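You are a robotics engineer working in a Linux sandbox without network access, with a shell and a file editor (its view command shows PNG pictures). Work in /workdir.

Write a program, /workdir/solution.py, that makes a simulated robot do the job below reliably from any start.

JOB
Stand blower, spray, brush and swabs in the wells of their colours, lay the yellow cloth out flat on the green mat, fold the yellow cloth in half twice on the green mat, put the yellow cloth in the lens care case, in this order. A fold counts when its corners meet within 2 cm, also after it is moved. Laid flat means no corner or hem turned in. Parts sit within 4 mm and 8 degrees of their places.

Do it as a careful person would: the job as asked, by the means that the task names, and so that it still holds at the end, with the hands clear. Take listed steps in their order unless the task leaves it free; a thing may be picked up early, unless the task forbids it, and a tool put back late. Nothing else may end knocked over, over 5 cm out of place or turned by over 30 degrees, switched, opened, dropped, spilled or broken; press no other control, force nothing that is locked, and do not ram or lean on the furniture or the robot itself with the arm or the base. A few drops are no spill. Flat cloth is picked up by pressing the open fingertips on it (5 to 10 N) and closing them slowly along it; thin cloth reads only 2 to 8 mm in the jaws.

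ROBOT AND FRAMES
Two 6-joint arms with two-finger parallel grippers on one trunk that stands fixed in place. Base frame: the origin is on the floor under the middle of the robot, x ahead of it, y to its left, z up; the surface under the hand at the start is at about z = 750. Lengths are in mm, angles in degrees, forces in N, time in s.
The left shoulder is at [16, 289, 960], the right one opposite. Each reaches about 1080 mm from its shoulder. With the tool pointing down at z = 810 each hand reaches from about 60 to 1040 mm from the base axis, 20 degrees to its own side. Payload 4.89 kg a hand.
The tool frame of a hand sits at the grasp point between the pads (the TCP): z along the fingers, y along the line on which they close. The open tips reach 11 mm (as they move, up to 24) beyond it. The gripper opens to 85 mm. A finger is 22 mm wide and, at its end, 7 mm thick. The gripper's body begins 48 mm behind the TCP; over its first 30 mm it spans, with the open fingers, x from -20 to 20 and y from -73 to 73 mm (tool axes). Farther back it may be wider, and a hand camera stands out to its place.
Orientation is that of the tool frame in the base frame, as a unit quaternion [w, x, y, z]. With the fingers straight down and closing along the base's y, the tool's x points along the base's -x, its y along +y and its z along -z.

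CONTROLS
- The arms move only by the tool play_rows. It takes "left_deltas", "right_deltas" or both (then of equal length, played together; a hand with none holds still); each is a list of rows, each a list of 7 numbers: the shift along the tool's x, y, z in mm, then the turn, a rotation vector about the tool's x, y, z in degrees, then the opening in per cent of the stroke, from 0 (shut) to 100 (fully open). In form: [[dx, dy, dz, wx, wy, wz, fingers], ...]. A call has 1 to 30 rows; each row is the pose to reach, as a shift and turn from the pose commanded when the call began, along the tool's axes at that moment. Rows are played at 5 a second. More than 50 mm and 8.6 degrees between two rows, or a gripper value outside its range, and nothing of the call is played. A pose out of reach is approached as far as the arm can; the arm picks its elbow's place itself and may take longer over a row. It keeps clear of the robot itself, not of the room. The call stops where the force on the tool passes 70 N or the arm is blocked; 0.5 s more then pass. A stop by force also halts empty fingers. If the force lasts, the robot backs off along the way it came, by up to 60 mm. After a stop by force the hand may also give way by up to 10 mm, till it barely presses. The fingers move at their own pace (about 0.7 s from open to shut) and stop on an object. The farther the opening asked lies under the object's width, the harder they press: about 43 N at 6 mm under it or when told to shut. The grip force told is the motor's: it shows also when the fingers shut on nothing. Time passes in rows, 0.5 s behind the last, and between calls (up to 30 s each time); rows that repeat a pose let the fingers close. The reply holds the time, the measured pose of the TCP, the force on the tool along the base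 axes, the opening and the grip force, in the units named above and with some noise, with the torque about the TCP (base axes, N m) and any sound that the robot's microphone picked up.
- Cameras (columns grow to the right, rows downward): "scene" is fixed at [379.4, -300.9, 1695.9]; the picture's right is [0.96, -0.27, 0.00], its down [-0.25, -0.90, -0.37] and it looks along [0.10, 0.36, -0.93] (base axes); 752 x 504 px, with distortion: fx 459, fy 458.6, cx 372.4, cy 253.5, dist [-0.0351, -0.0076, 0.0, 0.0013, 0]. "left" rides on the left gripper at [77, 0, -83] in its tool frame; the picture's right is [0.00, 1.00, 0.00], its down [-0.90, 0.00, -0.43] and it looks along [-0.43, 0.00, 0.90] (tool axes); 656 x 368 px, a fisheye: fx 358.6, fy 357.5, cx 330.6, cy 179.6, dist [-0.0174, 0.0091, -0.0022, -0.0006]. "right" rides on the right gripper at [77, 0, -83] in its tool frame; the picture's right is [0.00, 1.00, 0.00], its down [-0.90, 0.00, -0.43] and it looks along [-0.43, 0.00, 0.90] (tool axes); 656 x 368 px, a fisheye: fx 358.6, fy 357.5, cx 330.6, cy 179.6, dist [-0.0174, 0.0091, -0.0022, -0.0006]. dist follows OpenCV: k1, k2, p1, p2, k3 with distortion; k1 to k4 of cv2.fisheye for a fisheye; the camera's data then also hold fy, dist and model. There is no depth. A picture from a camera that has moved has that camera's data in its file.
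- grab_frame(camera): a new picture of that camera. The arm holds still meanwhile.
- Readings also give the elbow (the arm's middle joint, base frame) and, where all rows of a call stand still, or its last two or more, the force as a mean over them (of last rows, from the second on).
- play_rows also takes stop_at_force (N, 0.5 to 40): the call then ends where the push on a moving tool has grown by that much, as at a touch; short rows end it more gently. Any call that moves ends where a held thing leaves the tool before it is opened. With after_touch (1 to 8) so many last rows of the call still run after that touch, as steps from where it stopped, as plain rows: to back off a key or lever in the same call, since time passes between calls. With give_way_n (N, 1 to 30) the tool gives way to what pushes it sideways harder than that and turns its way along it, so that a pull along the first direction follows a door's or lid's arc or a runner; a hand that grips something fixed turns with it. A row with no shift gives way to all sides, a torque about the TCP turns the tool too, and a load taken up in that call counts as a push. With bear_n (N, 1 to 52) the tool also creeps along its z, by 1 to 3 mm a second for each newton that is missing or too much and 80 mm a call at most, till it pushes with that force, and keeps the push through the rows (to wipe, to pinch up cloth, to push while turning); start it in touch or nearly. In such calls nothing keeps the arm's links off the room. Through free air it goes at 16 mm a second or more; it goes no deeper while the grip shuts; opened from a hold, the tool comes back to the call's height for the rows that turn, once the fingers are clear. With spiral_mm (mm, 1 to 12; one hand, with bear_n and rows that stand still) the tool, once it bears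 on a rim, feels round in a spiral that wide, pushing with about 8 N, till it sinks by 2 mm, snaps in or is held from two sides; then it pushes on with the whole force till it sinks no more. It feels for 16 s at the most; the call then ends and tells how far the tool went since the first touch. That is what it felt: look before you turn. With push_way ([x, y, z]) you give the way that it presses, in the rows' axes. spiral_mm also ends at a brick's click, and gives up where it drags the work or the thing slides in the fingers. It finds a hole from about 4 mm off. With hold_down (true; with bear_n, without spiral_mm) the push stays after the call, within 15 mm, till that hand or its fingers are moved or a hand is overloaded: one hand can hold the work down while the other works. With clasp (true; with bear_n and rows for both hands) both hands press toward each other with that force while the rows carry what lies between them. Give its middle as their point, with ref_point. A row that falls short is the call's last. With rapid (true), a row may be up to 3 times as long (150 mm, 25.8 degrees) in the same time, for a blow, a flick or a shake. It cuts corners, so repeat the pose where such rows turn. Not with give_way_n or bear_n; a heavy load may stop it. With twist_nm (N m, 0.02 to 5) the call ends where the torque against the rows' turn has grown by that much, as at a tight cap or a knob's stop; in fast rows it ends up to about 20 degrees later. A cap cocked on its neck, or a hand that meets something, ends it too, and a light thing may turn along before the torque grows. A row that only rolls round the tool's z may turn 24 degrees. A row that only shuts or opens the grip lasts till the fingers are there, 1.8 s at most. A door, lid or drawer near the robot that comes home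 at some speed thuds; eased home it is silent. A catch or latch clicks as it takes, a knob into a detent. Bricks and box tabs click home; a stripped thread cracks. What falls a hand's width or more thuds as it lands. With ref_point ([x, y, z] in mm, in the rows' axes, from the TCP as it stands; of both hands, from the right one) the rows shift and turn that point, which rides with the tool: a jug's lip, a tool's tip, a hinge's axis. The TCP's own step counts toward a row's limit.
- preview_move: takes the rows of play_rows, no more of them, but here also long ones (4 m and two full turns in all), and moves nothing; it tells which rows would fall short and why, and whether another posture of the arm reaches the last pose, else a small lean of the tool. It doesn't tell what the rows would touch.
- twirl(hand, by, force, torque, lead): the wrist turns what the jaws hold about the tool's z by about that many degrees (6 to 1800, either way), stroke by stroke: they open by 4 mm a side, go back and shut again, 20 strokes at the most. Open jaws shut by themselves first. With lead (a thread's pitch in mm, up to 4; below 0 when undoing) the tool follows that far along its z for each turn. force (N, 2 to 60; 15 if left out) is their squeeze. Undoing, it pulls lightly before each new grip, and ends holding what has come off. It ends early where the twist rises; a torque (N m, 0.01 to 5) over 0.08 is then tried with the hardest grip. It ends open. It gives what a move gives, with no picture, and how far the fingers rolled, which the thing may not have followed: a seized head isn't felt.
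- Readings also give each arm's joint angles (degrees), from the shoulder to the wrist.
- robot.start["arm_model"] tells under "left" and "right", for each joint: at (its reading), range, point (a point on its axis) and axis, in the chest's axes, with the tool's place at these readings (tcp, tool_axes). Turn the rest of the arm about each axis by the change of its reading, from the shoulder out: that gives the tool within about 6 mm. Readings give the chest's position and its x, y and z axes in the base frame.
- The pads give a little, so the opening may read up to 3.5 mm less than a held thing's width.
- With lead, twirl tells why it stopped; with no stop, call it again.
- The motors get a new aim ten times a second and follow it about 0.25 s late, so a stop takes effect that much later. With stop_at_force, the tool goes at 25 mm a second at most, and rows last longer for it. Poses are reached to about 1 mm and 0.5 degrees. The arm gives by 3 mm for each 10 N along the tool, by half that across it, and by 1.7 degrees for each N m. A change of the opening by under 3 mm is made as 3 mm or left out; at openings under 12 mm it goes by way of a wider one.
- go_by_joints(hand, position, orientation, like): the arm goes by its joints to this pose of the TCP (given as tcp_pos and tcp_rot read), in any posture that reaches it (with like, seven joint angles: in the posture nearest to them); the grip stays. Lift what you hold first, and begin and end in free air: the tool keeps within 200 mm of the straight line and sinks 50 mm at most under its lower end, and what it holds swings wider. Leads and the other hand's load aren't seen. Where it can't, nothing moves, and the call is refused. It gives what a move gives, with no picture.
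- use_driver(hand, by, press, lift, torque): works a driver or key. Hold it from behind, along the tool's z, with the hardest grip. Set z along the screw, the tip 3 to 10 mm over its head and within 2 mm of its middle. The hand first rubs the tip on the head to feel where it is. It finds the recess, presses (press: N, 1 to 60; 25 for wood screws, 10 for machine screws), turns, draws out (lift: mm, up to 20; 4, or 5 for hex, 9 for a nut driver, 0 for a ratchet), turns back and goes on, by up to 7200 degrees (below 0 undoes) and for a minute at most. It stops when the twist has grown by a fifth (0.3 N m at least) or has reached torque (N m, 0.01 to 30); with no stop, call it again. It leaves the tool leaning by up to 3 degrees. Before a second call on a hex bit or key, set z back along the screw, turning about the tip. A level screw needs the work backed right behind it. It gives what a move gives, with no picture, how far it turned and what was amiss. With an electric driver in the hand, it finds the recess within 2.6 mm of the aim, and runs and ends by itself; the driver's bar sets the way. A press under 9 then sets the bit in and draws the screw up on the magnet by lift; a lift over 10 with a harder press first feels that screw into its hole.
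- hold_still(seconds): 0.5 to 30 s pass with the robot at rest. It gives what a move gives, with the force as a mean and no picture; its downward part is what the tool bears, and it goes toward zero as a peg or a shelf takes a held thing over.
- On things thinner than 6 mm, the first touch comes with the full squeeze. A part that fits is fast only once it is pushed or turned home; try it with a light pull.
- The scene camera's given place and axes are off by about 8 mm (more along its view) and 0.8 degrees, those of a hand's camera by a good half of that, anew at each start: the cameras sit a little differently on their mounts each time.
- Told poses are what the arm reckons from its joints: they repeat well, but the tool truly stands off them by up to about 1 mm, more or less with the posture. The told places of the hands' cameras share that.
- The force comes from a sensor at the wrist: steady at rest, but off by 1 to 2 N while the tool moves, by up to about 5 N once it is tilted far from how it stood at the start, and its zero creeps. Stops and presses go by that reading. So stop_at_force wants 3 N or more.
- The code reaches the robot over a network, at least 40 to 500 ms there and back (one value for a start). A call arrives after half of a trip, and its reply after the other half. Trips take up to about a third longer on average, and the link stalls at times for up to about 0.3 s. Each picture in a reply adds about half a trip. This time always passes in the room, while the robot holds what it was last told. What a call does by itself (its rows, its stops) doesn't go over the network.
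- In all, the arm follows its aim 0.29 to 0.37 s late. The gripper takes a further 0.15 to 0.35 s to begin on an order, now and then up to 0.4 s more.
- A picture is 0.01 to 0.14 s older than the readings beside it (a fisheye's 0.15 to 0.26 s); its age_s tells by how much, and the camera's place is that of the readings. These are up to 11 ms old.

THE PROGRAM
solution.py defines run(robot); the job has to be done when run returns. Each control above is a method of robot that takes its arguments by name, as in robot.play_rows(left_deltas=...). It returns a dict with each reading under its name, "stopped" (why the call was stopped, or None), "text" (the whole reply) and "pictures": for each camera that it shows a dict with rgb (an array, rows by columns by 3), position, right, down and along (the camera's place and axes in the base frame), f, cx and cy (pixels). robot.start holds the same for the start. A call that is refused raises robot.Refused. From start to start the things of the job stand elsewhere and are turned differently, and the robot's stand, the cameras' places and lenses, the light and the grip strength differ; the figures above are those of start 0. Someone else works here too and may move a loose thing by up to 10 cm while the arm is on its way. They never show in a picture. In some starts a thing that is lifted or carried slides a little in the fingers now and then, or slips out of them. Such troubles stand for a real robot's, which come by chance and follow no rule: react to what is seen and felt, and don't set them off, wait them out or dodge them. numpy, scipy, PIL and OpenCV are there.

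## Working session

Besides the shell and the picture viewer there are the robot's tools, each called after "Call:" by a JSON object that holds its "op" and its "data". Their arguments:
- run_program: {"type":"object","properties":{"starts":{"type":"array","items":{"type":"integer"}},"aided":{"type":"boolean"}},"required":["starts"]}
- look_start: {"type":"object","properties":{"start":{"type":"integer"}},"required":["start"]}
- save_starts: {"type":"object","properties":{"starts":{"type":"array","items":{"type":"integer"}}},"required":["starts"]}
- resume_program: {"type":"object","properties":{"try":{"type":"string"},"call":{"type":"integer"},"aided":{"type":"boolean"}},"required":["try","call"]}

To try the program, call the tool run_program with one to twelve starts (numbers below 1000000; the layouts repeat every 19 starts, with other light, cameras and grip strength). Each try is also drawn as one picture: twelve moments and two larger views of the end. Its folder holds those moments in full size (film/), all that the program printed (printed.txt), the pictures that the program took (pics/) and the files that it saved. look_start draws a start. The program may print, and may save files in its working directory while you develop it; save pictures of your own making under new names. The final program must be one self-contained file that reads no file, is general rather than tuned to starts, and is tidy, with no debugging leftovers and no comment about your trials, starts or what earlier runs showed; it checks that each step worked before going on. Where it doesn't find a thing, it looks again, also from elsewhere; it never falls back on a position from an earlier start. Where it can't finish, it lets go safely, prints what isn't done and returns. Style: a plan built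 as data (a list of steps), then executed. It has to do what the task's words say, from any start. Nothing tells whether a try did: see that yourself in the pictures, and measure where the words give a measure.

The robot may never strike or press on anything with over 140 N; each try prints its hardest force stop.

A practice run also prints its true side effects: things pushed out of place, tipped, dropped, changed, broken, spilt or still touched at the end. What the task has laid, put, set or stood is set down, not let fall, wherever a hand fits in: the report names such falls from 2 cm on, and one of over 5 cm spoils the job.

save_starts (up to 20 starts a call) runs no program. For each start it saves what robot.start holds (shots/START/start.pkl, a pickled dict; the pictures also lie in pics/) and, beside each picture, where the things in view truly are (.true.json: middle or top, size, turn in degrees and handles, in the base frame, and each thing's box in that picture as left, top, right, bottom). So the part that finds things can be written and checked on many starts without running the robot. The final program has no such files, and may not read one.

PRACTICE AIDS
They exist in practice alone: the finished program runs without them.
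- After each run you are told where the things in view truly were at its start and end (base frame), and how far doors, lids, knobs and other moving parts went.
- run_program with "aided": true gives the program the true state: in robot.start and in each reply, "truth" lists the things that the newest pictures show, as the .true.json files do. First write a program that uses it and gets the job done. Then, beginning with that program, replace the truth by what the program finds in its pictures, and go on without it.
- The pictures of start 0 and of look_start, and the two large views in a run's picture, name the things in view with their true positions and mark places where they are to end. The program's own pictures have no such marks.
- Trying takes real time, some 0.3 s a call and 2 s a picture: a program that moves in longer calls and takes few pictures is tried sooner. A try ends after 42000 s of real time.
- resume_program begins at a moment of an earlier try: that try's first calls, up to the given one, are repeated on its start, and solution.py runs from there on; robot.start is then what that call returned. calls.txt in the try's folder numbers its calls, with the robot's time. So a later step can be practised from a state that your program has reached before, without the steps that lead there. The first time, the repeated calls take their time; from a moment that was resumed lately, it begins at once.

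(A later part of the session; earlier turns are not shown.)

View /tmp/m.jpg

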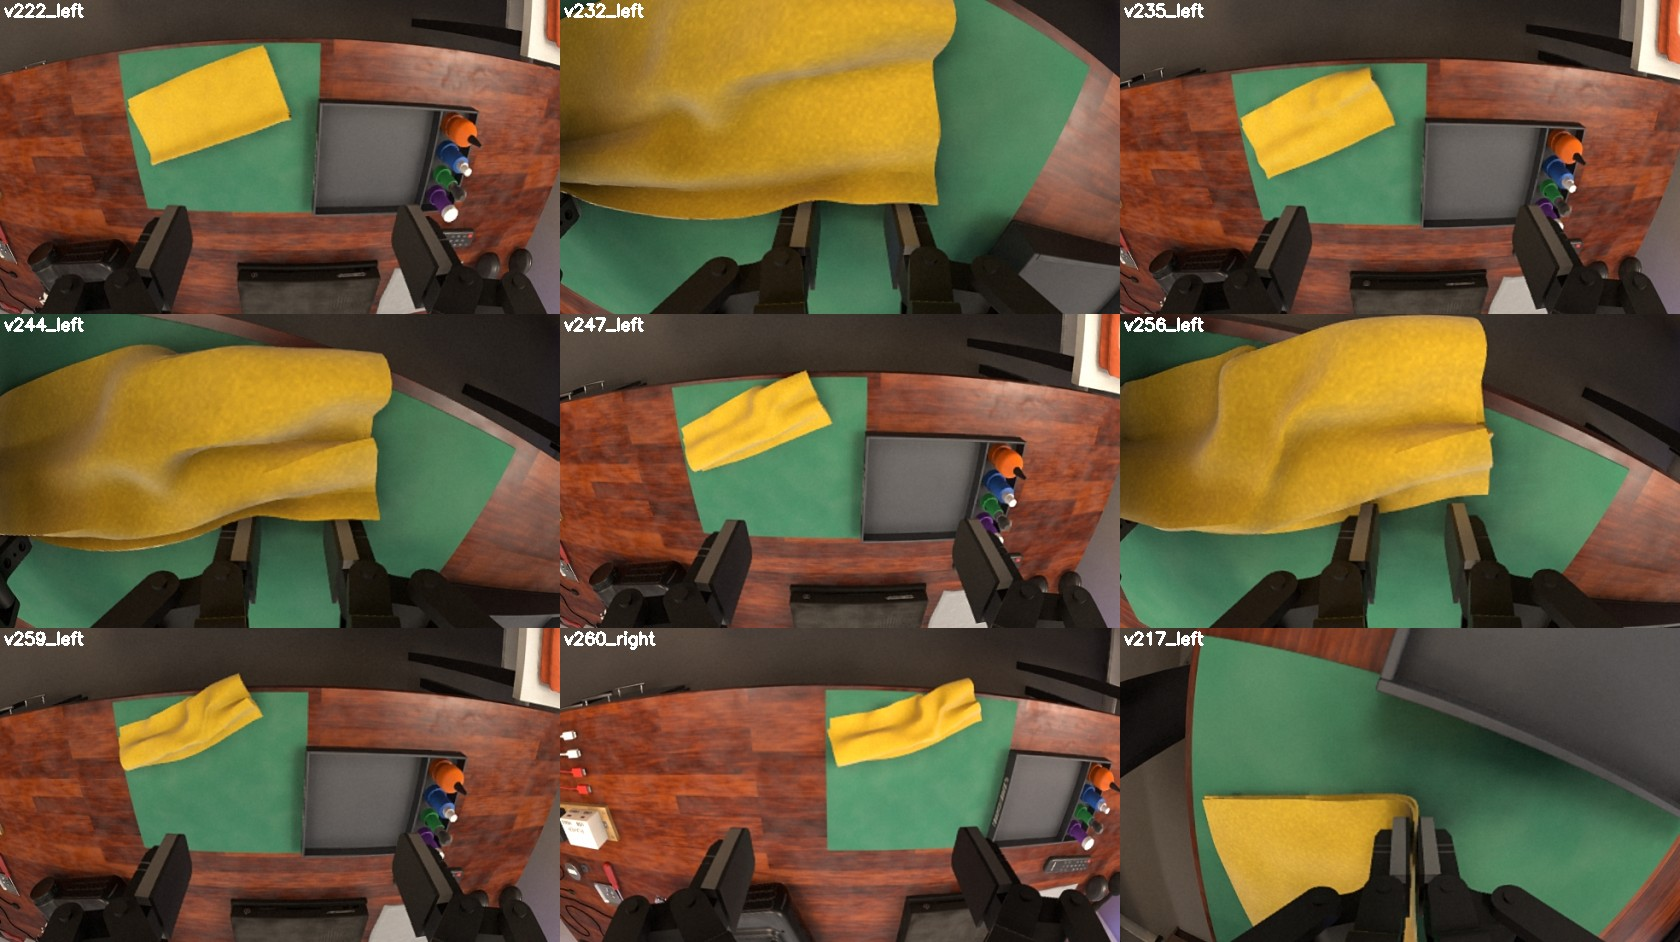

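```bash
cd /workdir; for r in 007_start64 018_start88 023_start136 023_start134; do echo == $r; ls runs/$r | grep -v "^v" | tr '\n' ' '; echo; grep -E "TRUE|flat" runs/$r/log.txt | cut -c1-170 | head -12; done; ls -d runs/00[89]* runs/01[0-6]* runs/02[01]*; head -3 runs/016*/log.txt | cut -c1-200; cat dev/e11.py | head -40
```

```text
== 007_start64
calls.txt film film.png log.txt pics printed.txt solution.py state_dragged.pkl state_fold1.pkl state_fold2.pkl state_room.pkl state_spread0.pkl state_survey.pkl 
[106 223.2|899] TRUE heap [[630, -200, 751], [580, -280, 751], [547, -411, 751], [713, -287, 755]] open 0.35 top 810.0 sides [94.0, 135.0, 207.0, 120.0]
[117 244.4|1117] TRUE dragged [[523, 104, 764], [517, -70, 753], [498, -119, 753], [614, -29, 753]] open 0.38 top 795.0 sides [174.0, 53.0, 147.0, 162.0]
[128 269.1|1339] TRUE r0hang [[493, 99, 837], [468, -117, 827], [475, -114, 1041], [508, 100, 1052]] open 0.1 top 1058.0 sides [218.0, 214.0, 217.0, 216.0]
[131 275.7|1413] TRUE r0laid [[419, 111, 753], [436, -129, 754], [646, -113, 754], [660, 120, 761]] open 0.94 top 772.0 sides [241.0, 211.0, 234.0, 241.0]
[137 287.7|1487] TRUE spread0 [[419, 111, 753], [436, -129, 754], [672, -119, 756], [664, 122, 753]] open 0.98 top 763.0 sides [241.0, 236.0, 241.0, 245.0]
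[145 306.4|1670] TRUE drape hang [[426, 91, 781], [411, -139, 796], [443, -150, 784], [429, 91, 774]] open 0.13 top 897.0 sides [231.0, 36.0, 242.0, 8.0]
[152 322.1|1785] TRUE fold1 [[485, 96, 753], [509, -139, 759], [506, -147, 759], [487, 97, 753]] open 0.49 top 767.0 sides [236.0, 9.0, 245.0, 2.0]
[159 339.4|1977] TRUE drape hang [[497, -153, 792], [526, -169, 791], [570, -126, 753], [582, -21, 753]] open 0.16 top 909.0 sides [33.0, 72.0, 106.0, 162.0]
[165 351.4|2114] TRUE fold2 [[479, -44, 772], [495, -55, 755], [586, -115, 763], [582, -21, 753]] open 0.29 top 796.0 sides [26.0, 109.0, 95.0, 107.0]
== 018_start88
calls.txt film film.png log.txt pics printed.txt solution.py state_flat.pkl state_packet.pkl state_room.pkl state_strip.pkl 
[17 48.3|233] TRUE seen [[625, -79, 751], [574, -158, 751], [568, -264, 781], [713, -185, 751]] open 0.34 top 795.0 sides [94.0, 110.0, 168.0, 138.0]
[29 77.3|600] TRUE seen [[526, 197, 753], [493, 100, 756], [488, 14, 785], [633, 56, 756]] open 0.36 top 794.0 sides [103.0, 91.0, 154.0, 177.0]
[46 122.0|1255] TRUE seen [[646, 191, 753], [468, 185, 753], [460, 2, 753], [622, 10, 754]] open 0.68 top 783.0 sides [178.0, 183.0, 162.0, 183.0]
[60 160.3|1662] TRUE seen [[658, 209, 754], [430, 225, 755], [430, -22, 753], [658, -14, 753]] open 0.95 top 770.0 sides [229.0, 247.0, 228.0, 223.0]
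[67 174.7|1748] TRUE stroke [[679, 211, 753], [444, 223, 753], [438, -20, 753], [680, -17, 753]] open 0.97 top 768.0 sides [235.0, 243.0, 242.0, 228.0]
[73 184.5|1816] TRUE stroke [[662, 210, 755], [437, 223, 760], [421, -19, 753], [659, -15, 753]] open 0.93 top 772.0 sides [225.0, 243.0, 238.0, 225.0]
[80 201.1|1897] TRUE stroke [[658, 228, 753], [428, 248, 753], [421, 3, 753], [656, 3, 753]] open 0.98 top 769.0 sides [231.0, 245.0, 235.0, 225.0]
[87 217.4|1963] TRUE stroke [[662, 219, 753], [433, 226, 754], [414, -20, 753], [658, -23, 753]] open 1.0 top 764.0 sides [229.0, 247.0, 244.0, 242.0]
[90 222.2|1979] TRUE seen [[662, 219, 753], [433, 226, 754], [414, -20, 753], [658, -23, 753]] open 1.0 top 764.0 sides [229.0, 247.0, 244.0, 242.0]
[104 256.6|2276] TRUE seen [[667, 220, 753], [433, 220, 753], [430, -27, 753], [663, -23, 753]] open 0.96 top 768.0 sides [234.0, 247.0, 233.0, 243.0]
[111 270.7|2355] TRUE stroke [[645, 221, 753], [413, 215, 754], [406, -28, 753], [650, -20, 753]] open 0.99 top 767.0 sides [232.0, 243.0, 244.0, 241.0]
[117 280.3|2420] TRUE stroke [[661, 220, 753], [429, 214, 753], [431, -26, 753], [661, -20, 753]] open 0.95 top 768.0 sides [232.0, 240.0, 230.0, 240.0]
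== 023_start136
calls.txt film film.png log.txt pics printed.txt solution.py state_0.pkl state_1.pkl state_2.pkl state_3.pkl state_4.pkl state_5.pkl state_6.pkl state_7.pkl state_8.pkl 
[235 519.3|1833] TRUE seen [[748, -201, 751], [688, -269, 751], [665, -338, 751], [888, -305, 751]] open 0.42 top 791.0 sides [91.0, 73.0, 225.0, 174.0]
[247 547.0|2058] TRUE seen [[675, 118, 768], [673, 8, 758], [669, -106, 751], [790, 5, 753]] open 0.49 top 785.0 sides [110.0, 114.0, 164.0, 162.0]
[258 573.5|2287] TRUE seen [[677, 117, 766], [672, 8, 759], [676, -108, 751], [801, 9, 753]] open 0.5 top 785.0 sides [109.0, 116.0, 171.0, 165.0]
[272 615.1|2714] TRUE seen [[755, 144, 755], [588, 182, 753], [593, -56, 753], [749, -41, 753]] open 0.81 top 778.0 sides [171.0, 238.0, 157.0, 185.0]
[289 648.9|2937] TRUE seen [[738, 175, 753], [537, 168, 712], [532, -67, 710], [736, -66, 753]] open 0.86 top 757.0 sides [205.0, 235.0, 208.0, 241.0]
[297 666.4|3068] TRUE seen [[762, 173, 753], [535, 116, 740], [576, -114, 751], [814, -66, 753]] open 1.0 top 758.0 sides [234.0, 234.0, 243.0, 245.0]
[314 700.7|3383] TRUE seen [[724, 186, 753], [536, 168, 697], [528, -70, 711], [735, -58, 753]] open 0.86 top 757.0 sides [197.0, 239.0, 212.0, 244.0]
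[325 721.5|3556] TRUE seen [[758, 173, 753], [528, 116, 739], [580, -119, 751], [816, -64, 753]] open 1.0 top 759.0 sides [237.0, 241.0, 242.0, 244.0]
[342 758.0|3899] TRUE seen [[544, 170, 713], [542, -71, 713], [739, -72, 753], [738, 171, 753]] open 0.86 top 758.0 sides [241.0, 201.0, 243.0, 198.0]
[347 771.4|4012] TROUBLE the yellow cloth does not lie flat
[353 778.2|4035] TRUE seen [[532, 126, 742], [577, -109, 753], [817, -63, 753], [758, 173, 753]] open 0.99 top 762.0 sides [240.0, 244.0, 243.0, 231.0]
[353 778.2|4035] DONE lay the cloth out flat
== 023_start134
calls.txt film film.png log.txt pics printed.txt solution.py state_0.pkl state_1.pkl state_2.pkl state_3.pkl state_4.pkl state_5.pkl state_6.pkl state_7.pkl state_8.pkl 
[224 477.7|1539] TRUE seen [[627, -197, 751], [578, -267, 751], [566, -381, 751], [752, -284, 751]] open 0.4 top 795.0 sides [85.0, 115.0, 210.0, 152.0]
[236 507.6|1791] TRUE seen [[527, 97, 753], [484, -77, 755], [552, -141, 753], [692, 12, 753]] open 0.54 top 791.0 sides [179.0, 93.0, 207.0, 186.0]
[250 549.0|2090] TRUE seen [[409, 128, 753], [413, -115, 753], [641, -116, 753], [647, 123, 757]] open 0.96 top 767.0 sides [243.0, 228.0, 239.0, 238.0]
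[267 587.0|2423] TRUE seen [[397, 122, 712], [389, -121, 710], [589, -125, 753], [586, 121, 754]] open 0.83 top 760.0 sides [243.0, 205.0, 246.0, 194.0]
[278 609.9|2556] TRUE seen [[394, 124, 715], [388, -121, 712], [590, -125, 753], [591, 121, 755]] open 0.87 top 759.0 sides [245.0, 206.0, 246.0, 201.0]
[292 645.5|2800] TRUE seen [[410, 127, 753], [412, -118, 753], [645, -122, 753], [647, 123, 755]] open 0.99 top 768.0 sides [245.0, 233.0, 245.0, 237.0]
[292 645.5|2800] DONE lay the cloth out flat
[309 684.9|3134] TRUE seen [[464, 124, 753], [467, -119, 753], [495, -124, 755], [493, 123, 761]] open 0.52 top 768.0 sides [243.0, 29.0, 247.0, 30.0]
[309 684.9|3134] TRUE fold1 [[464, 124, 753], [467, -119, 753], [495, -124, 755], [493, 123, 761]] open 0.52 top 768.0 sides [243.0, 29.0, 247.0, 30.0]
[321 706.3|3276] TRUE seen [[453, 121, 753], [466, -121, 753], [466, -126, 755], [439, 116, 755]] open 0.38 top 778.0 sides [242.0, 5.0, 244.0, 15.0]
[321 706.3|3276] TRUE pushed [[453, 121, 753], [466, -121, 753], [466, -126, 755], [439, 116, 755]] open 0.38 top 778.0 sides [242.0, 5.0, 244.0, 15.0]
[333 726.9|3413] TRUE seen [[412, 113, 768], [464, -121, 753], [446, -125, 755], [407, 107, 754]] open 0.31 top 779.0 sides [240.0, 19.0, 235.0, 16.0]
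runs/008_start64
runs/009_start64
runs/010_start64
runs/011_start14
runs/012_start64
runs/013_start64
runs/014_start64
runs/015_start64
runs/016_start64
runs/020_start0
runs/021_start0
[0 0.0|2] VARIANT 1
[1 324.7|7] move None {} ('right', array([ 544.1, -131.9,  860.2]), array([ 0. , -0.6, -0.5]), 36.1)
[2 324.7|9] view right
def run(robot):
    b = load_state(Spy(robot), '/workdir/runs/007_start64/state_fold1.pkl'); rig = b.rig
    V = next_variant()
    try:
        m, size, a = np.array([552.13, -20.87]), np.array([124., 246.]), 4.0
        w = unit(a); h = 'right'
        trials = [[(1, 30, 20, 4, 0, 7), (-1, 36, 28, 3, 14, 10)], [(1, 36, 28, 3, 14, 10), (-1, 40, 32, 4, 0, 15)]][V]
        for sg, gap, inside, tilt, slide, force in trials:
            u = unit(a + 90) * sg
            rig.go(h, *rig.over(h, Pose(at(m - u * 110 - w * 15, 860), a, gap), 860), hold=1); v = rig.view(h); ct('before')
            p = Plan(v, m - u * 110 - w * 15, 60, MAT_Z + 2); s = np.arange(-50, 50, .5)
            y = p.read(is_colour(p.rgb, 'yellow') * 1., m - u * 110 - w * 45 + s[:, None] * u)
            hem = m - u * 110 - w * 15 + u * s[np.argmax(y > .5)]; note('hem', hem)
            xy = hem + u * (inside - gap / 2 - 23 * np.sin(np.radians(tilt)))
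            g = Pose(at(xy, MAT_Z + tip_reach(gap) + 6), a, float(gap), u * tilt)
            rig.go(h, g._replace(pos=g.pos + [0, 0, 25]), g, step=20, hold=1)
            rig.go(h, rig.aim[h], hold=7, bear_n=force); note('moment', rig.readings[h + '_moment'], rig.force(h))
            def shot(): 
                aim = rig.aim[h]; rig.view(h); rig.aim[h] = aim
            shot()
            try:
                if slide:
                    rig.go(h, rig.changed(h, pos=rig.aim[h].pos + at(u * slide, 0)), step=3, bear_n=force)
                    shot()
                for k in (3, 2, 1, 0):
                    rig.go(h, rig.changed(h, gap=gap * k / 4), bear_n=force); note('moment', rig.readings[h + '_moment'], rig.force(h))
                    if k in (3, 2) or (k == 1 and not slide): shot()
                p = rig.aim[h]
                rig.go(h, rig.changed(h, 14), p._replace(pos=p.pos + at(u * 20, 35)), step=15, hold=2); rig.view(h); ct('lift'); note('SCOOP', rig.width(h))
                rig.go(h, p._replace(pos=at(p.pos[:2], 779)), step=15)
            except Slipped: note('slipped')
            rig.go(h, rig.changed(h, gap=40.), hold=2)
            rig.go(h, rig.changed(h, 60), hold=1)
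    except Exception: note(traceback.format_exc()); print('exception')
```

```bash
cd /workdir; cat dev/src/30_motion.py; sed -n 1,219p dev/src/10_camera.py
```

```text
# ---------------------------------------------------------------- the robot

OPEN = 85.0
POINTING_DOWN = Rot.from_matrix(np.diag([-1.0, 1.0, -1.0]))
CAMERA_BACK, CAMERA_UP = 77.0, 83.0
OUTWARD = {'left': 1.0, 'right': -1.0}

# yaw: heading from the camera to the fingers, which close across it; lean: where the fingertips point.
Pose = namedtuple('Pose', 'pos yaw gap lean', defaults=[(0.0, 0.0)])


class Slipped(Exception):
    """What a hand held has left it."""


class Blocked(Exception):
    """A move ended against something."""


def rotation(pose):
    tilt = Rot.from_rotvec([pose.lean[1], -pose.lean[0], 0], degrees=True)
    return tilt * Rot.from_euler('z', pose.yaw, degrees=True) * POINTING_DOWN


def between(a, b, share):
    return Pose(*(np.asarray(p, float) + (np.asarray(q, float) - p) * share for p, q in zip(a, b)))


def tip_reach(gap):
    """How far the fingertips stand out beyond the grasp point."""
    return 24 - 13 * (gap / OPEN) ** 2.5


def other(hand):
    return HANDS[1 - HANDS.index(hand)]


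class Rig:
    """The two arms and three cameras, moved by poses in the base frame."""

    def __init__(self, robot):
        self.robot = robot
        self.readings = dict(robot.start)
        self.mounts = {}
        chest = np.array(robot.start['chest position'])
        self.shoulder = {hand: chest + robot.start['arm_model'][hand]['point'][0] for hand in HANDS}
        self.aim = {hand: Pose(None, 0.0, min(self.width(hand), OPEN)) for hand in HANDS}
        for hand in HANDS:
            self.sync(hand)

    def pos(self, hand):
        return np.array(self.readings[hand + '_tcp_pos'], float)

    def force(self, hand):
        return np.array(self.readings[hand + '_contact_force'], float)

    def width(self, hand):
        return self.readings[hand + '_width']

    def sync(self, hand, pressing=0.0):
        """Takes the measured pose as the commanded one; a pressing arm has given way."""
        w, x, y, z = self.readings[hand + '_tcp_rot']
        turn = Rot.from_quat([x, y, z, w])
        axis = turn.apply([0, 0, 1])
        lean = axis[:2] / max(norm(axis[:2]), 1e-9) * np.degrees(np.arccos(np.clip(-axis[2], -1, 1)))
        level = rotation(Pose(None, 0.0, 0.0, lean))
        yaw = -np.degrees((level.inv() * turn).as_rotvec()[2])
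        old = self.aim[hand]
        self.aim[hand] = Pose(self.pos(hand) + 0.3 * pressing * axis, wrap(yaw, old.yaw), old.gap, lean)

    def bearing(self, hand, xy):
        """The heading of the arm when its hand is over a place."""
        way = np.asarray(xy)[:2] - self.shoulder[hand][:2]
        return heading(way) + OUTWARD[hand] * np.degrees(np.arcsin(min(133 / norm(way), 1)))

    def reaches(self, hand, pose, margin=12.0):
        axis = rotation(pose).apply([0, 0, 1])
        wrist = np.asarray(pose.pos) - 242 * axis
        bearing = self.bearing(hand, wrist)
        normal = at(unit(bearing + 90), 0)
        link = np.cross(axis, normal)
        knuckle = wrist - 100 * link / norm(link) - self.shoulder[hand]
        span = norm(knuckle - normal * (knuckle @ normal))
        return 150 < span < 817 - margin and abs(pose.yaw - bearing) < 165

    def yaws(self, hand, xy, yaw, period=180.0):
        """The equivalent yaws that the wrist can take over a place, the nearest to its present one first."""
        choices = wrap(yaw, 0, period) + period * np.arange(-4, 5)
        return sorted(choices[np.abs(choices - self.bearing(hand, xy)) < 160], key=lambda y: abs(y - self.aim[hand].yaw))

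    def move(self, paths, step=45.0, hold=0, **options):
        """Moves hands together through equally many poses each; True if a touch that was asked for ended it."""
        rows = {hand: [self.aim[hand]] for hand in paths}
        for leg in zip(*paths.values()):
            starts = [rows[hand][-1] for hand in paths]
            count = max(max(norm(np.asarray(b.pos) - a.pos) / step,
                            (abs(b.yaw - a.yaw) + norm(np.asarray(b.lean) - a.lean)) / 8.0, 1)
                        for a, b in zip(starts, leg))
            count = int(np.ceil(count))
            for hand, a, b in zip(paths, starts, leg):
                rows[hand] += [between(a, b, k / count) for k in range(1, count + 1)]
        rows = {hand: poses[1:] + poses[-1:] * hold for hand, poses in rows.items()}
        for _ in range(12):
            left = len(next(iter(rows.values())))
            if not left:
                return False
            size = int(np.ceil(left / np.ceil(left / 30)))
            played = self.play({hand: poses[:size] for hand, poses in rows.items()}, options)
            if played is None:
                return True
            rows = {hand: poses[played:] for hand, poses in rows.items()}
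        raise Blocked('the move does not come to its end')

    def deltas(self, rows):
        """Poses for each hand as the robot takes them."""
        deltas = {}
        for hand, poses in rows.items():
            start, back = self.aim[hand].pos, rotation(self.aim[hand]).inv()
            deltas[hand + '_deltas'] = [
                [*back.apply(pose.pos - start).tolist(), *(back * rotation(pose)).as_rotvec(degrees=True).tolist(),
                 float(np.clip(pose.gap / OPEN * 100, 0, 100))] for pose in poses]
        return deltas

    def can_follow(self, hand, poses):
        """Whether the robot itself finds that an arm reaches a row of poses."""
        text = self.robot.preview_move(**self.deltas({hand: poses}))['text']
        note('preview', text[:200])
        return 'fall short' not in text

    def play(self, rows, options):
        """Plays one call and tells how many of its rows are done; None after a touch that was asked for."""
        reply = self.robot.play_rows(**self.deltas(rows), **options)
        self.readings.update(reply)
        stopped = reply['stopped']
        for hand, poses in rows.items():
            self.aim[hand] = poses[-1]
            if stopped or 'bear_n' in options or norm(self.pos(hand) - poses[-1].pos) > 8:
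                self.sync(hand, 0.0 if stopped else options.get('bear_n', 0.0))
        note('move', stopped, options, *[(hand, self.pos(hand), self.force(hand), self.width(hand)) for hand in rows])
        if not stopped:
            return len(poses)
        if 'left the tool' in stopped:
            if all(self.pinches(hand) for hand in rows):    # only a fold of cloth has settled in the jaws
                return int(re.search(r'row (\d+)', stopped)[1]) - 1
            raise Slipped(stopped)
        if 'stop_at_force' in options or 'spiral_mm' in options:
            return None
        raise Blocked(stopped)

    def pinches(self, hand):
        """Whether jaws that are told to shut have something thin between them."""
        return self.aim[hand].gap < 7 and self.width(hand) > 0.3

    def go(self, hand, *poses, **options):
        return self.move({hand: poses}, **options)

    def changed(self, hand, rise=0.0, **parts):
        """The hand's commanded pose with some parts changed."""
        pose = self.aim[hand]._replace(**parts)
        return pose._replace(pos=pose.pos + np.array([0, 0, rise]))

    def over(self, hand, pose, height):
        """Up to a height, across at that height and down to a pose."""
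        now = self.aim[hand]
        top = max(height, pose.pos[2])
        return [now._replace(pos=at(now.pos, max(now.pos[2], height))), pose._replace(pos=at(pose.pos, top)), pose]

    def settle(self, *hands):
        self.move({hand: [self.aim[hand]] for hand in hands}, hold=1)

    def picture(self, camera):
        return self.robot.grab_frame(camera=camera)['pictures'][camera]

    def view(self, camera):
        """A new picture; a hand that takes one is at rest in free air, so its pose is read anew."""
        if camera in HANDS:
            self.sync(camera)
        return View(self.picture(camera), self.mounts.get(camera), self.width(camera) if camera in HANDS else OPEN)


def camera_over(xy, height, yaw, back=0.0):
    """The pose that has the hand's camera at a height, `back` short of a place."""
    return Pose(at(np.asarray(xy) + unit(yaw) * (CAMERA_BACK - back), height - CAMERA_UP), yaw, OPEN)
"""Stands four lens care items in their wells, spreads and folds the cloth, and packs it.

Lengths are in mm, angles in degrees, forces in N; places are in the base frame.
"""
import contextlib
import functools
import itertools
import re
from collections import namedtuple

import cv2
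import numpy as np
from scipy import ndimage
from scipy.optimize import least_squares, minimize
from scipy.spatial.transform import Rotation as Rot

HANDS = ('left', 'right')
TABLE_Z = 750.0
MAT_Z = 752.0


class Trouble(Exception):
    """A step cannot be finished."""


# ---------------------------------------------------------------- plane geometry

def unit(angle):
    return np.array([np.cos(np.radians(angle)), np.sin(np.radians(angle))])


def heading(v):
    return float(np.degrees(np.arctan2(v[1], v[0])))


def turned(points, angle):
    c, s = unit(angle)
    return np.asarray(points, float) @ np.array([[c, s], [-s, c]])


def wrap(angle, near=0.0, period=360.0):
    return (angle - near + period / 2) % period - period / 2 + near


def norm(v):
    return np.linalg.norm(v, axis=-1)


def at(xy, z):
    return np.array([xy[0], xy[1], z], float)


def box_corners(middle, size, angle=0.0):
    signs = np.array([[1, 1], [-1, 1], [-1, -1], [1, -1]])
    return turned(signs * np.asarray(size) / 2, angle) + middle


def box_distance(points, middle, size, angle=0.0):
    """Signed distance of points from a rectangle, negative inside."""
    q = np.abs(turned(np.asarray(points) - middle, -angle)) - np.asarray(size) / 2
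    return norm(np.maximum(q, 0)) + np.minimum(q.max(axis=-1), 0)


# ---------------------------------------------------------------- cameras

class View:
    """A picture with its camera; `mount` is a small shift and turn of the camera in its own axes."""

    def __init__(self, picture, mount=None, gap=85.0):
        self.picture = picture
        self.rgb = np.ascontiguousarray(picture['rgb'])
        self.fisheye = picture.get('model') == 'fisheye'
        self.dist = np.array(picture.get('dist', np.zeros(5)), float)
        self.focal = np.array([picture['f'], picture.get('fy', picture['f'])])
        self.middle = np.array([picture['cx'], picture['cy']])
        self.told_axes = np.stack([picture[k] for k in ('right', 'down', 'along')], axis=1)
        self.eye, self.axes = self.pose(np.zeros(6) if mount is None else mount)
        self.clear = np.ones(self.rgb.shape[:2], np.uint8)
        if self.fisheye:
            finger = FINGER_SHUT + (FINGER_OPEN - FINGER_SHUT) * gap / 85
            for side in (1, -1):
                cv2.fillPoly(self.clear, [np.int32(finger * [side, 1] + self.middle)], 0)

    def pose(self, mount):
        turn = Rot.from_rotvec(mount[3:], degrees=True).as_matrix()
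        return self.picture['position'] + self.told_axes @ mount[:3], self.told_axes @ turn

    def project(self, points):
        x, y, z = np.moveaxis((np.asarray(points, float) - self.eye) @ self.axes, -1, 0)
        k = self.dist
        if self.fisheye:
            r = np.maximum(np.hypot(x, y), 1e-9)
            t = np.arctan2(r, z)
            gain = t * np.polyval([k[3], k[2], k[1], k[0], 1], t * t) / r
            u, v = x * gain, y * gain
            valid = t < 1.35
        else:
            a, b = x / np.maximum(z, 1), y / np.maximum(z, 1)
            r2 = a * a + b * b
            gain = np.polyval([k[4], k[1], k[0], 1], r2)
            u = a * gain + 2 * k[2] * a * b + k[3] * (r2 + 2 * a * a)
            v = b * gain + k[2] * (r2 + 2 * b * b) + 2 * k[3] * a * b
            valid = r2 < 1.6
        return np.where(valid[..., None], np.stack([u, v], -1) * self.focal + self.middle, -1000.0)

    def rays(self, pixels):
        """Unit rays through pixels, in the camera's own axes."""
        matrix = np.array([[self.focal[0], 0, self.middle[0]], [0, self.focal[1], self.middle[1]], [0, 0, 1]])
        undo = cv2.fisheye.undistortPoints if self.fisheye else cv2.undistortPoints
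        flat = undo(np.asarray(pixels, float).reshape(-1, 1, 2), matrix, self.dist).reshape(-1, 2)
        rays = np.column_stack([flat, np.ones(len(flat))])
        return rays / norm(rays)[:, None]

    def on_level(self, pixels, z):
        return hit_level(self.eye, self.rays(pixels) @ self.axes.T, z)

    def sample(self, image, points):
        uv = self.project(points).astype(np.float32)
        grid = uv.reshape(-1, uv.shape[-2], 2)
        out = cv2.remap(image, grid[..., 0], grid[..., 1], cv2.INTER_LINEAR)
        return out.reshape(uv.shape[:-1] + image.shape[2:])


def hit_level(eye, rays, z):
    return eye[:2] + rays[:, :2] * ((z - eye[2]) / np.minimum(rays[:, 2], -1e-3))[:, None]


# A finger's outline in a hand camera's picture, in pixels from the middle.
FINGER_OPEN = np.array([[325, 200], [275, 115], [200, 110], [150, 42], [105, 42], [90, 95], [115, 200]])
FINGER_SHUT = np.array([[290, 200], [130, 90], [60, 80], [38, 14], [-4, 14], [-4, 95], [-4, 200]])


class Plan:
    """A view redrawn from above on the level z: rows run along x, columns along y."""

    def __init__(self, view, middle, half, z, step=1.0):
        self.view, self.z, self.step = view, z, step
        self.origin = np.asarray(middle, float)[:2] - half
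        count = int(2 * half / step) + 1
        self.xy = self.origin + step * np.stack(np.mgrid[:count, :count], -1)
        uv = view.project(np.dstack([self.xy, np.full((count, count), z)])).astype(np.float32)
        self.rgb = cv2.remap(view.rgb, uv[..., 0], uv[..., 1], cv2.INTER_LINEAR)
        self.seen = cv2.remap(view.clear * 255, uv[..., 0], uv[..., 1], cv2.INTER_LINEAR) > 250

    def place(self, pixels):
        return self.origin + self.step * np.asarray(pixels, float)[..., ::-1]

    def read(self, image, xy):
        index = np.moveaxis((np.asarray(xy, float) - self.origin) / self.step, -1, 0)
        return ndimage.map_coordinates(image, index, order=1, mode='constant')


def peak(scores):
    """Place (column, row) and height of a map's peak, to a fraction of a cell."""
    _, top, _, (col, row) = cv2.minMaxLoc(scores)
    place = np.array([col, row], float)
    if 0 < col < scores.shape[1] - 1 and 0 < row < scores.shape[0] - 1:
        for axis, (a, b) in enumerate([(scores[row, col - 1], scores[row, col + 1]),
                                       (scores[row - 1, col], scores[row + 1, col])]):
            place[axis] += 0.5 * (b - a) / max(2 * top - a - b, 1e-6)
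    return place, top


def common_marks(first, second, middle, search):
    """Rays of two views to the same marks in the grain of the table top."""
    patch, plans, greys = 14, [], []
    for view in (first, second):
        plan = Plan(view, middle, 330, TABLE_Z)
        grey = np.log(plan.rgb.astype(np.float32)[..., :2].sum(axis=2) + 20)
        greys.append(cv2.GaussianBlur(grey, (0, 0), 1.2) - cv2.GaussianBlur(grey, (0, 0), 6))
        plans.append(plan)
    bare = [(is_colour(p.rgb, 'wood') | is_colour(p.rgb, 'green')) & p.seen for p in plans]
    usable = ndimage.minimum_filter(ndimage.median_filter(bare[0] & bare[1], 5), 2 * patch + 9, mode='constant')
    usable &= ndimage.minimum_filter(np.ones_like(usable), 2 * (patch + search) + 3, mode='constant')
    marks = cv2.goodFeaturesToTrack(greys[0], 250, 0.002, 12, mask=usable.astype(np.uint8), blockSize=13)
    pairs = []
    for col, row in ([] if marks is None else marks[:, 0].astype(int)):
        reach = patch + search
        scores = cv2.matchTemplate(greys[1][row - reach:row + reach + 1, col - reach:col + reach + 1],
                                   greys[0][row - patch:row + patch + 1, col - patch:col + patch + 1],
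                                   cv2.TM_CCOEFF_NORMED)
        place, score = peak(scores)
        if score > 0.7 and np.abs(place - search).max() < search - 1:
            pairs.append([[col, row], place - search + [col, row]])
    pairs = np.array(pairs, float).reshape(-1, 2, 2)
    rays = []
    for k, plan in enumerate(plans):
        points = np.column_stack([plan.place(pairs[:, k]), np.full(len(pairs), TABLE_Z)])
        rays.append((points - plan.view.eye) @ plan.view.axes)
    levels = np.where(plans[0].read(is_colour(plans[0].rgb, 'green') * 1.0, plans[0].place(pairs[:, 0])) > 0.5,
                      MAT_Z, TABLE_Z)
    return rays[0], rays[1], levels


def fit_mounts(shots, middle):
    """How each camera sits on its mount, from the agreement of its views of the table top."""
    names = sorted({name for name, _ in shots})
    spread = np.concatenate([[8, 8, 12, 0.8, 0.8, 0.8] if n == 'scene' else [4, 4, 4, 0.5, 0.5, 0.5]
                             for n in names])
    values, misses = np.zeros(6 * len(names)), np.zeros(0)
    for search in (26, 6):
        mounts = dict(zip(names, values.reshape(-1, 6)))
        views = [(name, View(picture, mounts[name])) for name, picture in shots]
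        links = [(a, b, *common_marks(a[1], b[1], middle, search))
                 for a, b in itertools.combinations(views, 2)]

        def gaps(x):
            trial = dict(zip(names, x.reshape(-1, 6)))
            out = []
            for a, b, rays_a, rays_b, levels in links:
                (eye_a, axes_a), (eye_b, axes_b) = a[1].pose(trial[a[0]]), b[1].pose(trial[b[0]])
                out.append(hit_level(eye_a, rays_a @ axes_a.T, levels) - hit_level(eye_b, rays_b @ axes_b.T, levels))
            return np.concatenate(out)

        for scale in (4.0, 0.7):
            values = least_squares(lambda x: np.concatenate([gaps(x).ravel(), x / spread]), values,
                                   loss='cauchy', f_scale=scale, x_scale=spread, max_nfev=25).x
        misses = norm(gaps(values))
    return dict(zip(names, values.reshape(-1, 6))), misses
```

```bash
cd /workdir
sed -n 1,330p dev/src/40_items.py
```

```text
# ---------------------------------------------------------------- the work place

CLEAR_Z = 905.0     # a hand's grasp point at this height passes over everything on the table
ITEM_TRIES = 8


class Bench:
    """The robot and what is known of the things before it."""

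    def __init__(self, robot):
        self.rig = Rig(robot)
        self.mat = None
        self.case = None
        self.case_home = None
        self.loose = {}     # item name -> where it stands on the table
        self.stood = []     # the items in their wells
        self.heap = np.zeros((0, 2))
        self.cloth = None
        self.ridge = 0      # which hem of the cloth was held last: 1 the far one, -1 the near one
        self.busy = None    # the hand that carries an item

    def on_mat(self, x, y):
        return self.mat.middle + turned([x, y], self.mat.angle)

    def idle_gap(self, hand):
        return self.rig.aim[hand].gap if hand == self.busy else OPEN

    def rest_pose(self, hand):
        return Pose(np.array([340.0, OUTWARD[hand] * 520, 1030.0]), 0.0, self.idle_gap(hand))

    def park(self, *hands):
        rig = self.rig
        away = [hand for hand in hands if norm(rig.aim[hand].pos - self.rest_pose(hand).pos) > 10]
        if away:
            rig.move({hand: rig.over(hand, self.rest_pose(hand), CLEAR_Z) for hand in away})

    def within_reach(self, hand, pose):
        """A pose, drawn toward the shoulder as far as needed."""
        for _ in range(40):
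            if self.rig.reaches(hand, pose):
                break
            pose = pose._replace(pos=pose.pos + at(unit(heading(self.rig.shoulder[hand] - pose.pos)), 0) * 10)
        return pose

    def look(self, hand, pose):
        pose = pose._replace(gap=self.idle_gap(hand))
        self.rig.go(hand, *self.rig.over(hand, pose, CLEAR_Z), hold=2)
        return self.rig.view(hand)

    def look_at(self, hand, xy, height, yaw=0.0):
        """A view with a place in the middle of the part of the picture that the fingers leave free."""
        return self.look(hand, self.within_reach(hand, camera_over(xy, height, yaw, 0.3 * (height - TABLE_Z))))

    def overview(self):
        """Views of the whole work place, from the scene camera and from both hands."""
        rig = self.rig
        self.park(*HANDS)
        views = [rig.view('scene')]
        for hand in HANDS:
            views.append(self.look_at(hand, self.on_mat(0, OUTWARD[hand] * 280), 1150))
        return views


def survey(bench):
    """Finds the mat, measures how the cameras sit, then finds the case, the items and the cloth."""
    rig = bench.rig
    start_views = [View(picture) for picture in rig.robot.start['pictures'].values()]
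    bench.park(*HANDS)
    shots = [('scene', rig.picture('scene'))]
    ahead = np.array([600.0, 0.0])
    mat = find_mat([View(shots[0][1])], ahead, 500) or find_mat(start_views, ahead, 500)
    for hand in HANDS:
        if mat is None:
            mat = find_mat([bench.look_at(hand, ahead + [0, OUTWARD[hand] * 100], 1250)], ahead, 500)
            bench.park(hand)
    if mat is None:
        raise Trouble('the green mat is not in sight')
    bench.mat = mat
    for yaw, height, back in ((80, 1010, 90), (0, 1100, 130), (-80, 1050, 110)):
        rig.move({hand: [camera_over(bench.on_mat(-40, OUTWARD[hand] * 240), height, OUTWARD[hand] * yaw, back)]
                  for hand in HANDS}, hold=2)
        shots += [(hand, rig.picture(hand)) for hand in HANDS]
    rig.mounts, misses = fit_mounts(shots, mat.middle)
    note('mounts', rig.mounts, len(misses), np.median(misses))
    views = [View(picture, rig.mounts[name]) for name, picture in shots]
    bench.mat = find_mat(views, mat.middle, 300) or mat
    bench.case = find_case(views[:1] + views[1::2], bench.on_mat(0, 250), 300)
    if bench.case is None:
        locate_case(bench, 'left')
    take_stock(bench, views[:1] + views[2::2], bench.on_mat(0, -280), 300)


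def take_stock(bench, views, near, half):
    """Notes where the loose items and the cloth are."""
    for item in ITEMS:
        if item not in bench.stood:
            place = find_item(views, item, near, half, exclude=lambda xy: in_case(bench, xy))
            if place is not None:
                bench.loose[item.name] = place
    plan = Plan(views[0], near, half, TABLE_Z + 15, 10.0)
    bench.heap = plan.xy[largest_patch(is_colour(plan.rgb, 'yellow'))]


def in_case(bench, xy):
    return box_distance(xy, bench.case.middle, CASE_SIZE, bench.case.angle) < 8


def locate_case(bench, hand, view=None):
    """Finds the case again: in a given view, then from above, then from everywhere."""
    near = bench.case.middle if bench.case else bench.on_mat(0, 250)
    case = view and find_case([view], near, 130)
    case = case or find_case([bench.look_at(hand, near, 1100)], near, 200)
    case = case or find_case(bench.overview(), bench.on_mat(0, 200), 450)
    if not case:
        raise Trouble('the lens care case is not in sight')
    bench.case = case
    return case


# ---------------------------------------------------------------- standing the items

def obstacles(bench, but=None):
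    """Places, radii and top heights of what stands about."""
    things = [(bench.loose[i.name], i.width / 2, TABLE_Z + item_height(i))
              for i in ITEMS if i.name in bench.loose and i is not but]
    things += [(on_case(bench.case, i.well), i.width / 2, CASE_FLOOR_Z + item_height(i)) for i in bench.stood]
    return things


def hand_clearance(bench, xy, yaw, but=None):
    """The room between a low hand (fingers, knuckles and camera) and the things that stand about."""
    room = [min(box_distance(place, xy, (34, 136), yaw), box_distance(place, xy - unit(yaw) * 70, (50, 40), yaw) + 25) - radius
            for place, radius, _ in obstacles(bench, but)]
    return min(room, default=100.0)


def grasp_yaw(bench, hand, item, place, liked):
    def merit(yaw):
        tips = place + np.outer([-1, 1], unit(yaw + 90)) * (item.width / 2 + 16)
        cloth = min(norm(bench.heap[:, None] - tips).min(initial=30.0), 30)
        return min(hand_clearance(bench, place, yaw, item), 25) + 0.4 * cloth - 0.02 * abs(yaw - liked)
    return max(bench.rig.bearing(hand, place) + np.arange(-140, 141, 10), key=merit)


def carry_path(bench, item, start, goal):
    """Poses that take an item from one pose to another, as low as the things on the way allow."""
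    count = int(max(norm(goal.pos[:2] - start.pos[:2]) / 15, 1)) + 1
    poses = [between(start, goal, share) for share in np.linspace(0, 1, count + 1)]
    xy = np.array([pose.pos[:2] for pose in poses])
    foot = np.full(len(xy), MAT_Z + 12)
    foot[box_distance(xy, bench.case.middle, CASE_SIZE, bench.case.angle) < 45] = CASE_TOP_Z + 14
    if len(bench.heap):
        foot[norm(xy[:, None] - bench.heap).min(axis=1) < item.width / 2 + 12] = TABLE_Z + 70
    for place, radius, top in obstacles(bench, item):
        for k, pose in enumerate(poses):
            if norm(xy[k] - place) < radius + item.width / 2 + 8 or \
                    box_distance(place, xy[k], (30, item.width + 24), pose.yaw) < radius + 4:
                foot[k] = max(foot[k], top + 10)
            elif box_distance(place, xy[k], (40, 140), pose.yaw) < radius + 6:
                foot[k] = max(foot[k], top - item.grip_height - 5)
    foot = ndimage.maximum_filter1d(foot, 3)
    foot = np.max(foot - 15 * np.abs(np.arange(len(xy))[:, None] - np.arange(len(xy))), axis=1)
    lifted = [pose._replace(pos=at(pose.pos, z + item.grip_height)) for pose, z in zip(poses, foot)]
    bends = [k for k in range(len(xy)) if k in (0, len(xy) - 1) or abs(foot[k - 1] - 2 * foot[k] + foot[k + 1]) > 1]
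    return [lifted[k] for k in bends] + [goal]


def holds(rig, hand, item):
    return -4.5 < rig.width(hand) - item.width < 7


def backed(pose, length):
    """A pose drawn back along its fingers."""
    return pose._replace(pos=pose.pos - rotation(pose).apply([0, 0, length]))


def seize(bench, hand, item, grip):
    """Goes on to a grip and shuts the fingers on an item; False if they meet something or miss it."""
    rig = bench.rig
    if not rig.go(hand, grip, step=5, stop_at_force=5):
        rig.go(hand, grip._replace(gap=item.width + 6), grip._replace(gap=item.width - 7), hold=1)
        if holds(rig, hand, item):
            bench.loose.pop(item.name, None)
            bench.busy = hand
            return True
    rig.go(hand, rig.changed(hand, gap=grip.gap), backed(grip, 70))
    return False


def let_go(bench, hand, item):
    """Opens the fingers round an item and draws them clear of it."""
    rig, bench.busy = bench.rig, None
    loose = rig.changed(hand, gap=min(item.width + 24, 60))
    rig.go(hand, loose, hold=2)
    rig.go(hand, backed(loose, item_height(item) - item.grip_height + 35), step=15)


def put_down(bench, hand, item):
    """Lowers the held item till it touches, and lets go."""
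    bench.rig.go(hand, bench.rig.changed(hand, -45), step=4, stop_at_force=4)
    let_go(bench, hand, item)


def set_down(bench, hand, item):
    """Stands the held item on a free place of the mat; it may hang lower in the fingers than it was taken."""
    rig, place = bench.rig, free_spot(bench, item)
    above = rig.changed(hand, pos=at(place, MAT_Z + item.grip_height + 10))
    rig.go(hand, *[pose._replace(pos=pose.pos + 25 * UP) for pose in carry_path(bench, item, rig.aim[hand], above)], step=30)
    put_down(bench, hand, item)
    bench.loose[item.name] = place


def room_at(bench, item, xy):
    """How far a place is from the other things."""
    return min(*[norm(xy - place) - radius for place, radius, _ in obstacles(bench, item)],
               box_distance(xy, bench.case.middle, CASE_SIZE, bench.case.angle) + 20,
               norm(bench.heap - xy).min(initial=200.0) + 20)


def mat_places(bench):
    return [bench.on_mat(x - 10, y - 20) for x, y in grid((80, 20), (100, 20))]


def free_spot(bench, item):
    """A place on the mat, clear of other things, that both hands reach."""
    places = [xy for xy in mat_places(bench) if all(bench.rig.reaches(h, Pose(at(xy, CLEAR_Z), 0.0, OPEN), 25) for h in HANDS)]
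    return max(places, key=lambda xy: min(room_at(bench, item, xy), 95) - 0.05 * norm(xy - bench.on_mat(-40, -60)))


def nearest_hand(bench, xy):
    return min(HANDS, key=lambda hand: norm(xy - bench.rig.shoulder[hand][:2]))


def tug_cloth_off(bench, hand, item):
    """Draws the cloth a little away from an item that it touches."""
    rig, place = bench.rig, bench.loose[item.name]
    view = bench.look(hand, camera_over(place, 1030, rig.yaws(hand, place, heading(bench.heap.mean(axis=0) - place), 360)[0], 12))
    plan = Plan(view, place, 150, TABLE_Z + 25, 2.0)
    yellow = ndimage.binary_opening(is_colour(plan.rgb, 'yellow'), np.ones((3, 3)))
    note('cloth gap', norm(plan.xy[yellow] - place).min(initial=99.0) - item.width / 2)
    if norm(plan.xy[yellow] - place).min(initial=99.0) > item.width / 2 + 8:
        return
    inner = plan.xy[ndimage.binary_erosion(yellow, iterations=7)]
    for xy in sorted(inner, key=lambda xy: abs(norm(xy - place) - 55))[:400:10]:
        end = xy + unit(heading(bench.heap.mean(axis=0) - place)) * 45
        for yaw in rig.yaws(hand, xy, heading(place - xy), 45):
            if all(hand_clearance(bench, p, yaw) > 12 and rig.reaches(hand, Pose(at(p, CLEAR_Z), yaw, 0.0)) for p in (xy, end)):
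                if pinch(rig, {hand: Pose(at(xy, CLEAR_Z), yaw, 40.0)}):
                    rig.go(hand, rig.changed(hand, pos=at(end, rig.aim[hand].pos[2] + 10)), step=8)
                    release(rig, [hand], 44)
                return


def pick_item(bench, hand, item, liked_yaw):
    """Takes an upright item from the table; False if it is not standing where it was last seen, or is missed."""
    rig = bench.rig
    gap = item.width + 24
    if norm(bench.heap - bench.loose[item.name]).min(initial=99.0) < item.width / 2 + 25:
        tug_cloth_off(bench, hand, item)
    place, height = bench.loose[item.name], CLEAR_Z
    for _ in range(5):
        yaw = grasp_yaw(bench, hand, item, place, liked_yaw) if height == CLEAR_Z else rig.aim[hand].yaw
        pose = Pose(at(place, height), yaw, gap)
        if not rig.reaches(hand, pose):
            return False
        rig.go(hand, *(rig.over(hand, pose, CLEAR_Z) if height == CLEAR_Z else [pose]), hold=2)
        view = rig.view(hand)
        seen = find_item([view], item, place, 130, exclude=lambda xy: in_case(bench, xy))
        if seen is None or norm(seen - place) < 15 and not stands_at(view, item, at(seen, TABLE_Z), bench.case, 15):
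            del bench.loose[item.name]
            return False
        shift, place = norm(seen - place), seen
        bench.loose[item.name] = place
        if height < CLEAR_Z and shift < 4:
            rig.go(hand, pose._replace(pos=at(place, height)))
            return seize(bench, hand, item, rig.changed(hand, pos=at(place, TABLE_Z + item.grip_height)))
        height = CLEAR_Z if shift > 15 else TABLE_Z + item_height(item) + tip_reach(gap) + 8
    return False


def well_poses(bench, hand, item):
    """Where the hand holds an item to look at its well, and where the item then stands in it."""
    well = on_case(bench.case, item.well)
    for yaw in (*bench.rig.yaws(hand, well, bench.case.angle + 180, 360), *bench.rig.yaws(hand, well, bench.case.angle, 360)):
        across = unit(bench.case.angle + 90)
        looking = Pose(at(well - 45 * across, CASE_TOP_Z + 18 + item.grip_height), yaw, item.width - 7)
        seated = looking._replace(pos=at(well, CASE_FLOOR_Z + item.grip_height))
        if all(bench.rig.reaches(hand, p._replace(pos=at(p.pos, CLEAR_Z + 20))) for p in (looking, seated)):
            return looking, seated
    return None


def lower_into(rig, hand, mouth):
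    """Lowers an item from 9 mm over its well, feeling round the rim if it catches; True once it is in."""
    def depth():
        return mouth.pos[2] - 9 - rig.pos(hand)[2]

    rig.go(hand, mouth._replace(pos=at(mouth.pos, rig.aim[hand].pos[2])), mouth, step=15, hold=1)
    rig.go(hand, mouth._replace(pos=mouth.pos - [0, 0, 38]), step=3, stop_at_force=5)
    caught = depth()
    note('depth', caught)
    if caught > 11:
        return True
    rig.go(hand, rig.aim[hand], hold=2, bear_n=9, spiral_mm=5)
    note('spiral', depth(), rig.pos(hand) - mouth.pos)
    return depth() > min(caught + 9, 11)


def put_in_well(bench, hand, item):
    """Stands the held item in its well; False if it had to be put down elsewhere."""
    rig = bench.rig
    empty = [i for i in ITEMS if i not in bench.stood]
    for _ in range(3):
        poses = well_poses(bench, hand, item)
        if poses is None:
            break
        looking, seated = poses
        rig.go(hand, *carry_path(bench, item, rig.aim[hand], looking), step=35, hold=2)
        view = rig.view(hand)
        slide = slid_by(view, item, rig.pos(hand) - item.grip_height * UP, bench.case)
        if slide is None:
            break
        case = find_well(view, bench.case, item, empty)
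        if case is None:
            rig.go(hand, rig.changed(hand, 170), hold=2)
            locate_case(bench, hand, rig.view(hand))
            continue
        bench.case = case
```

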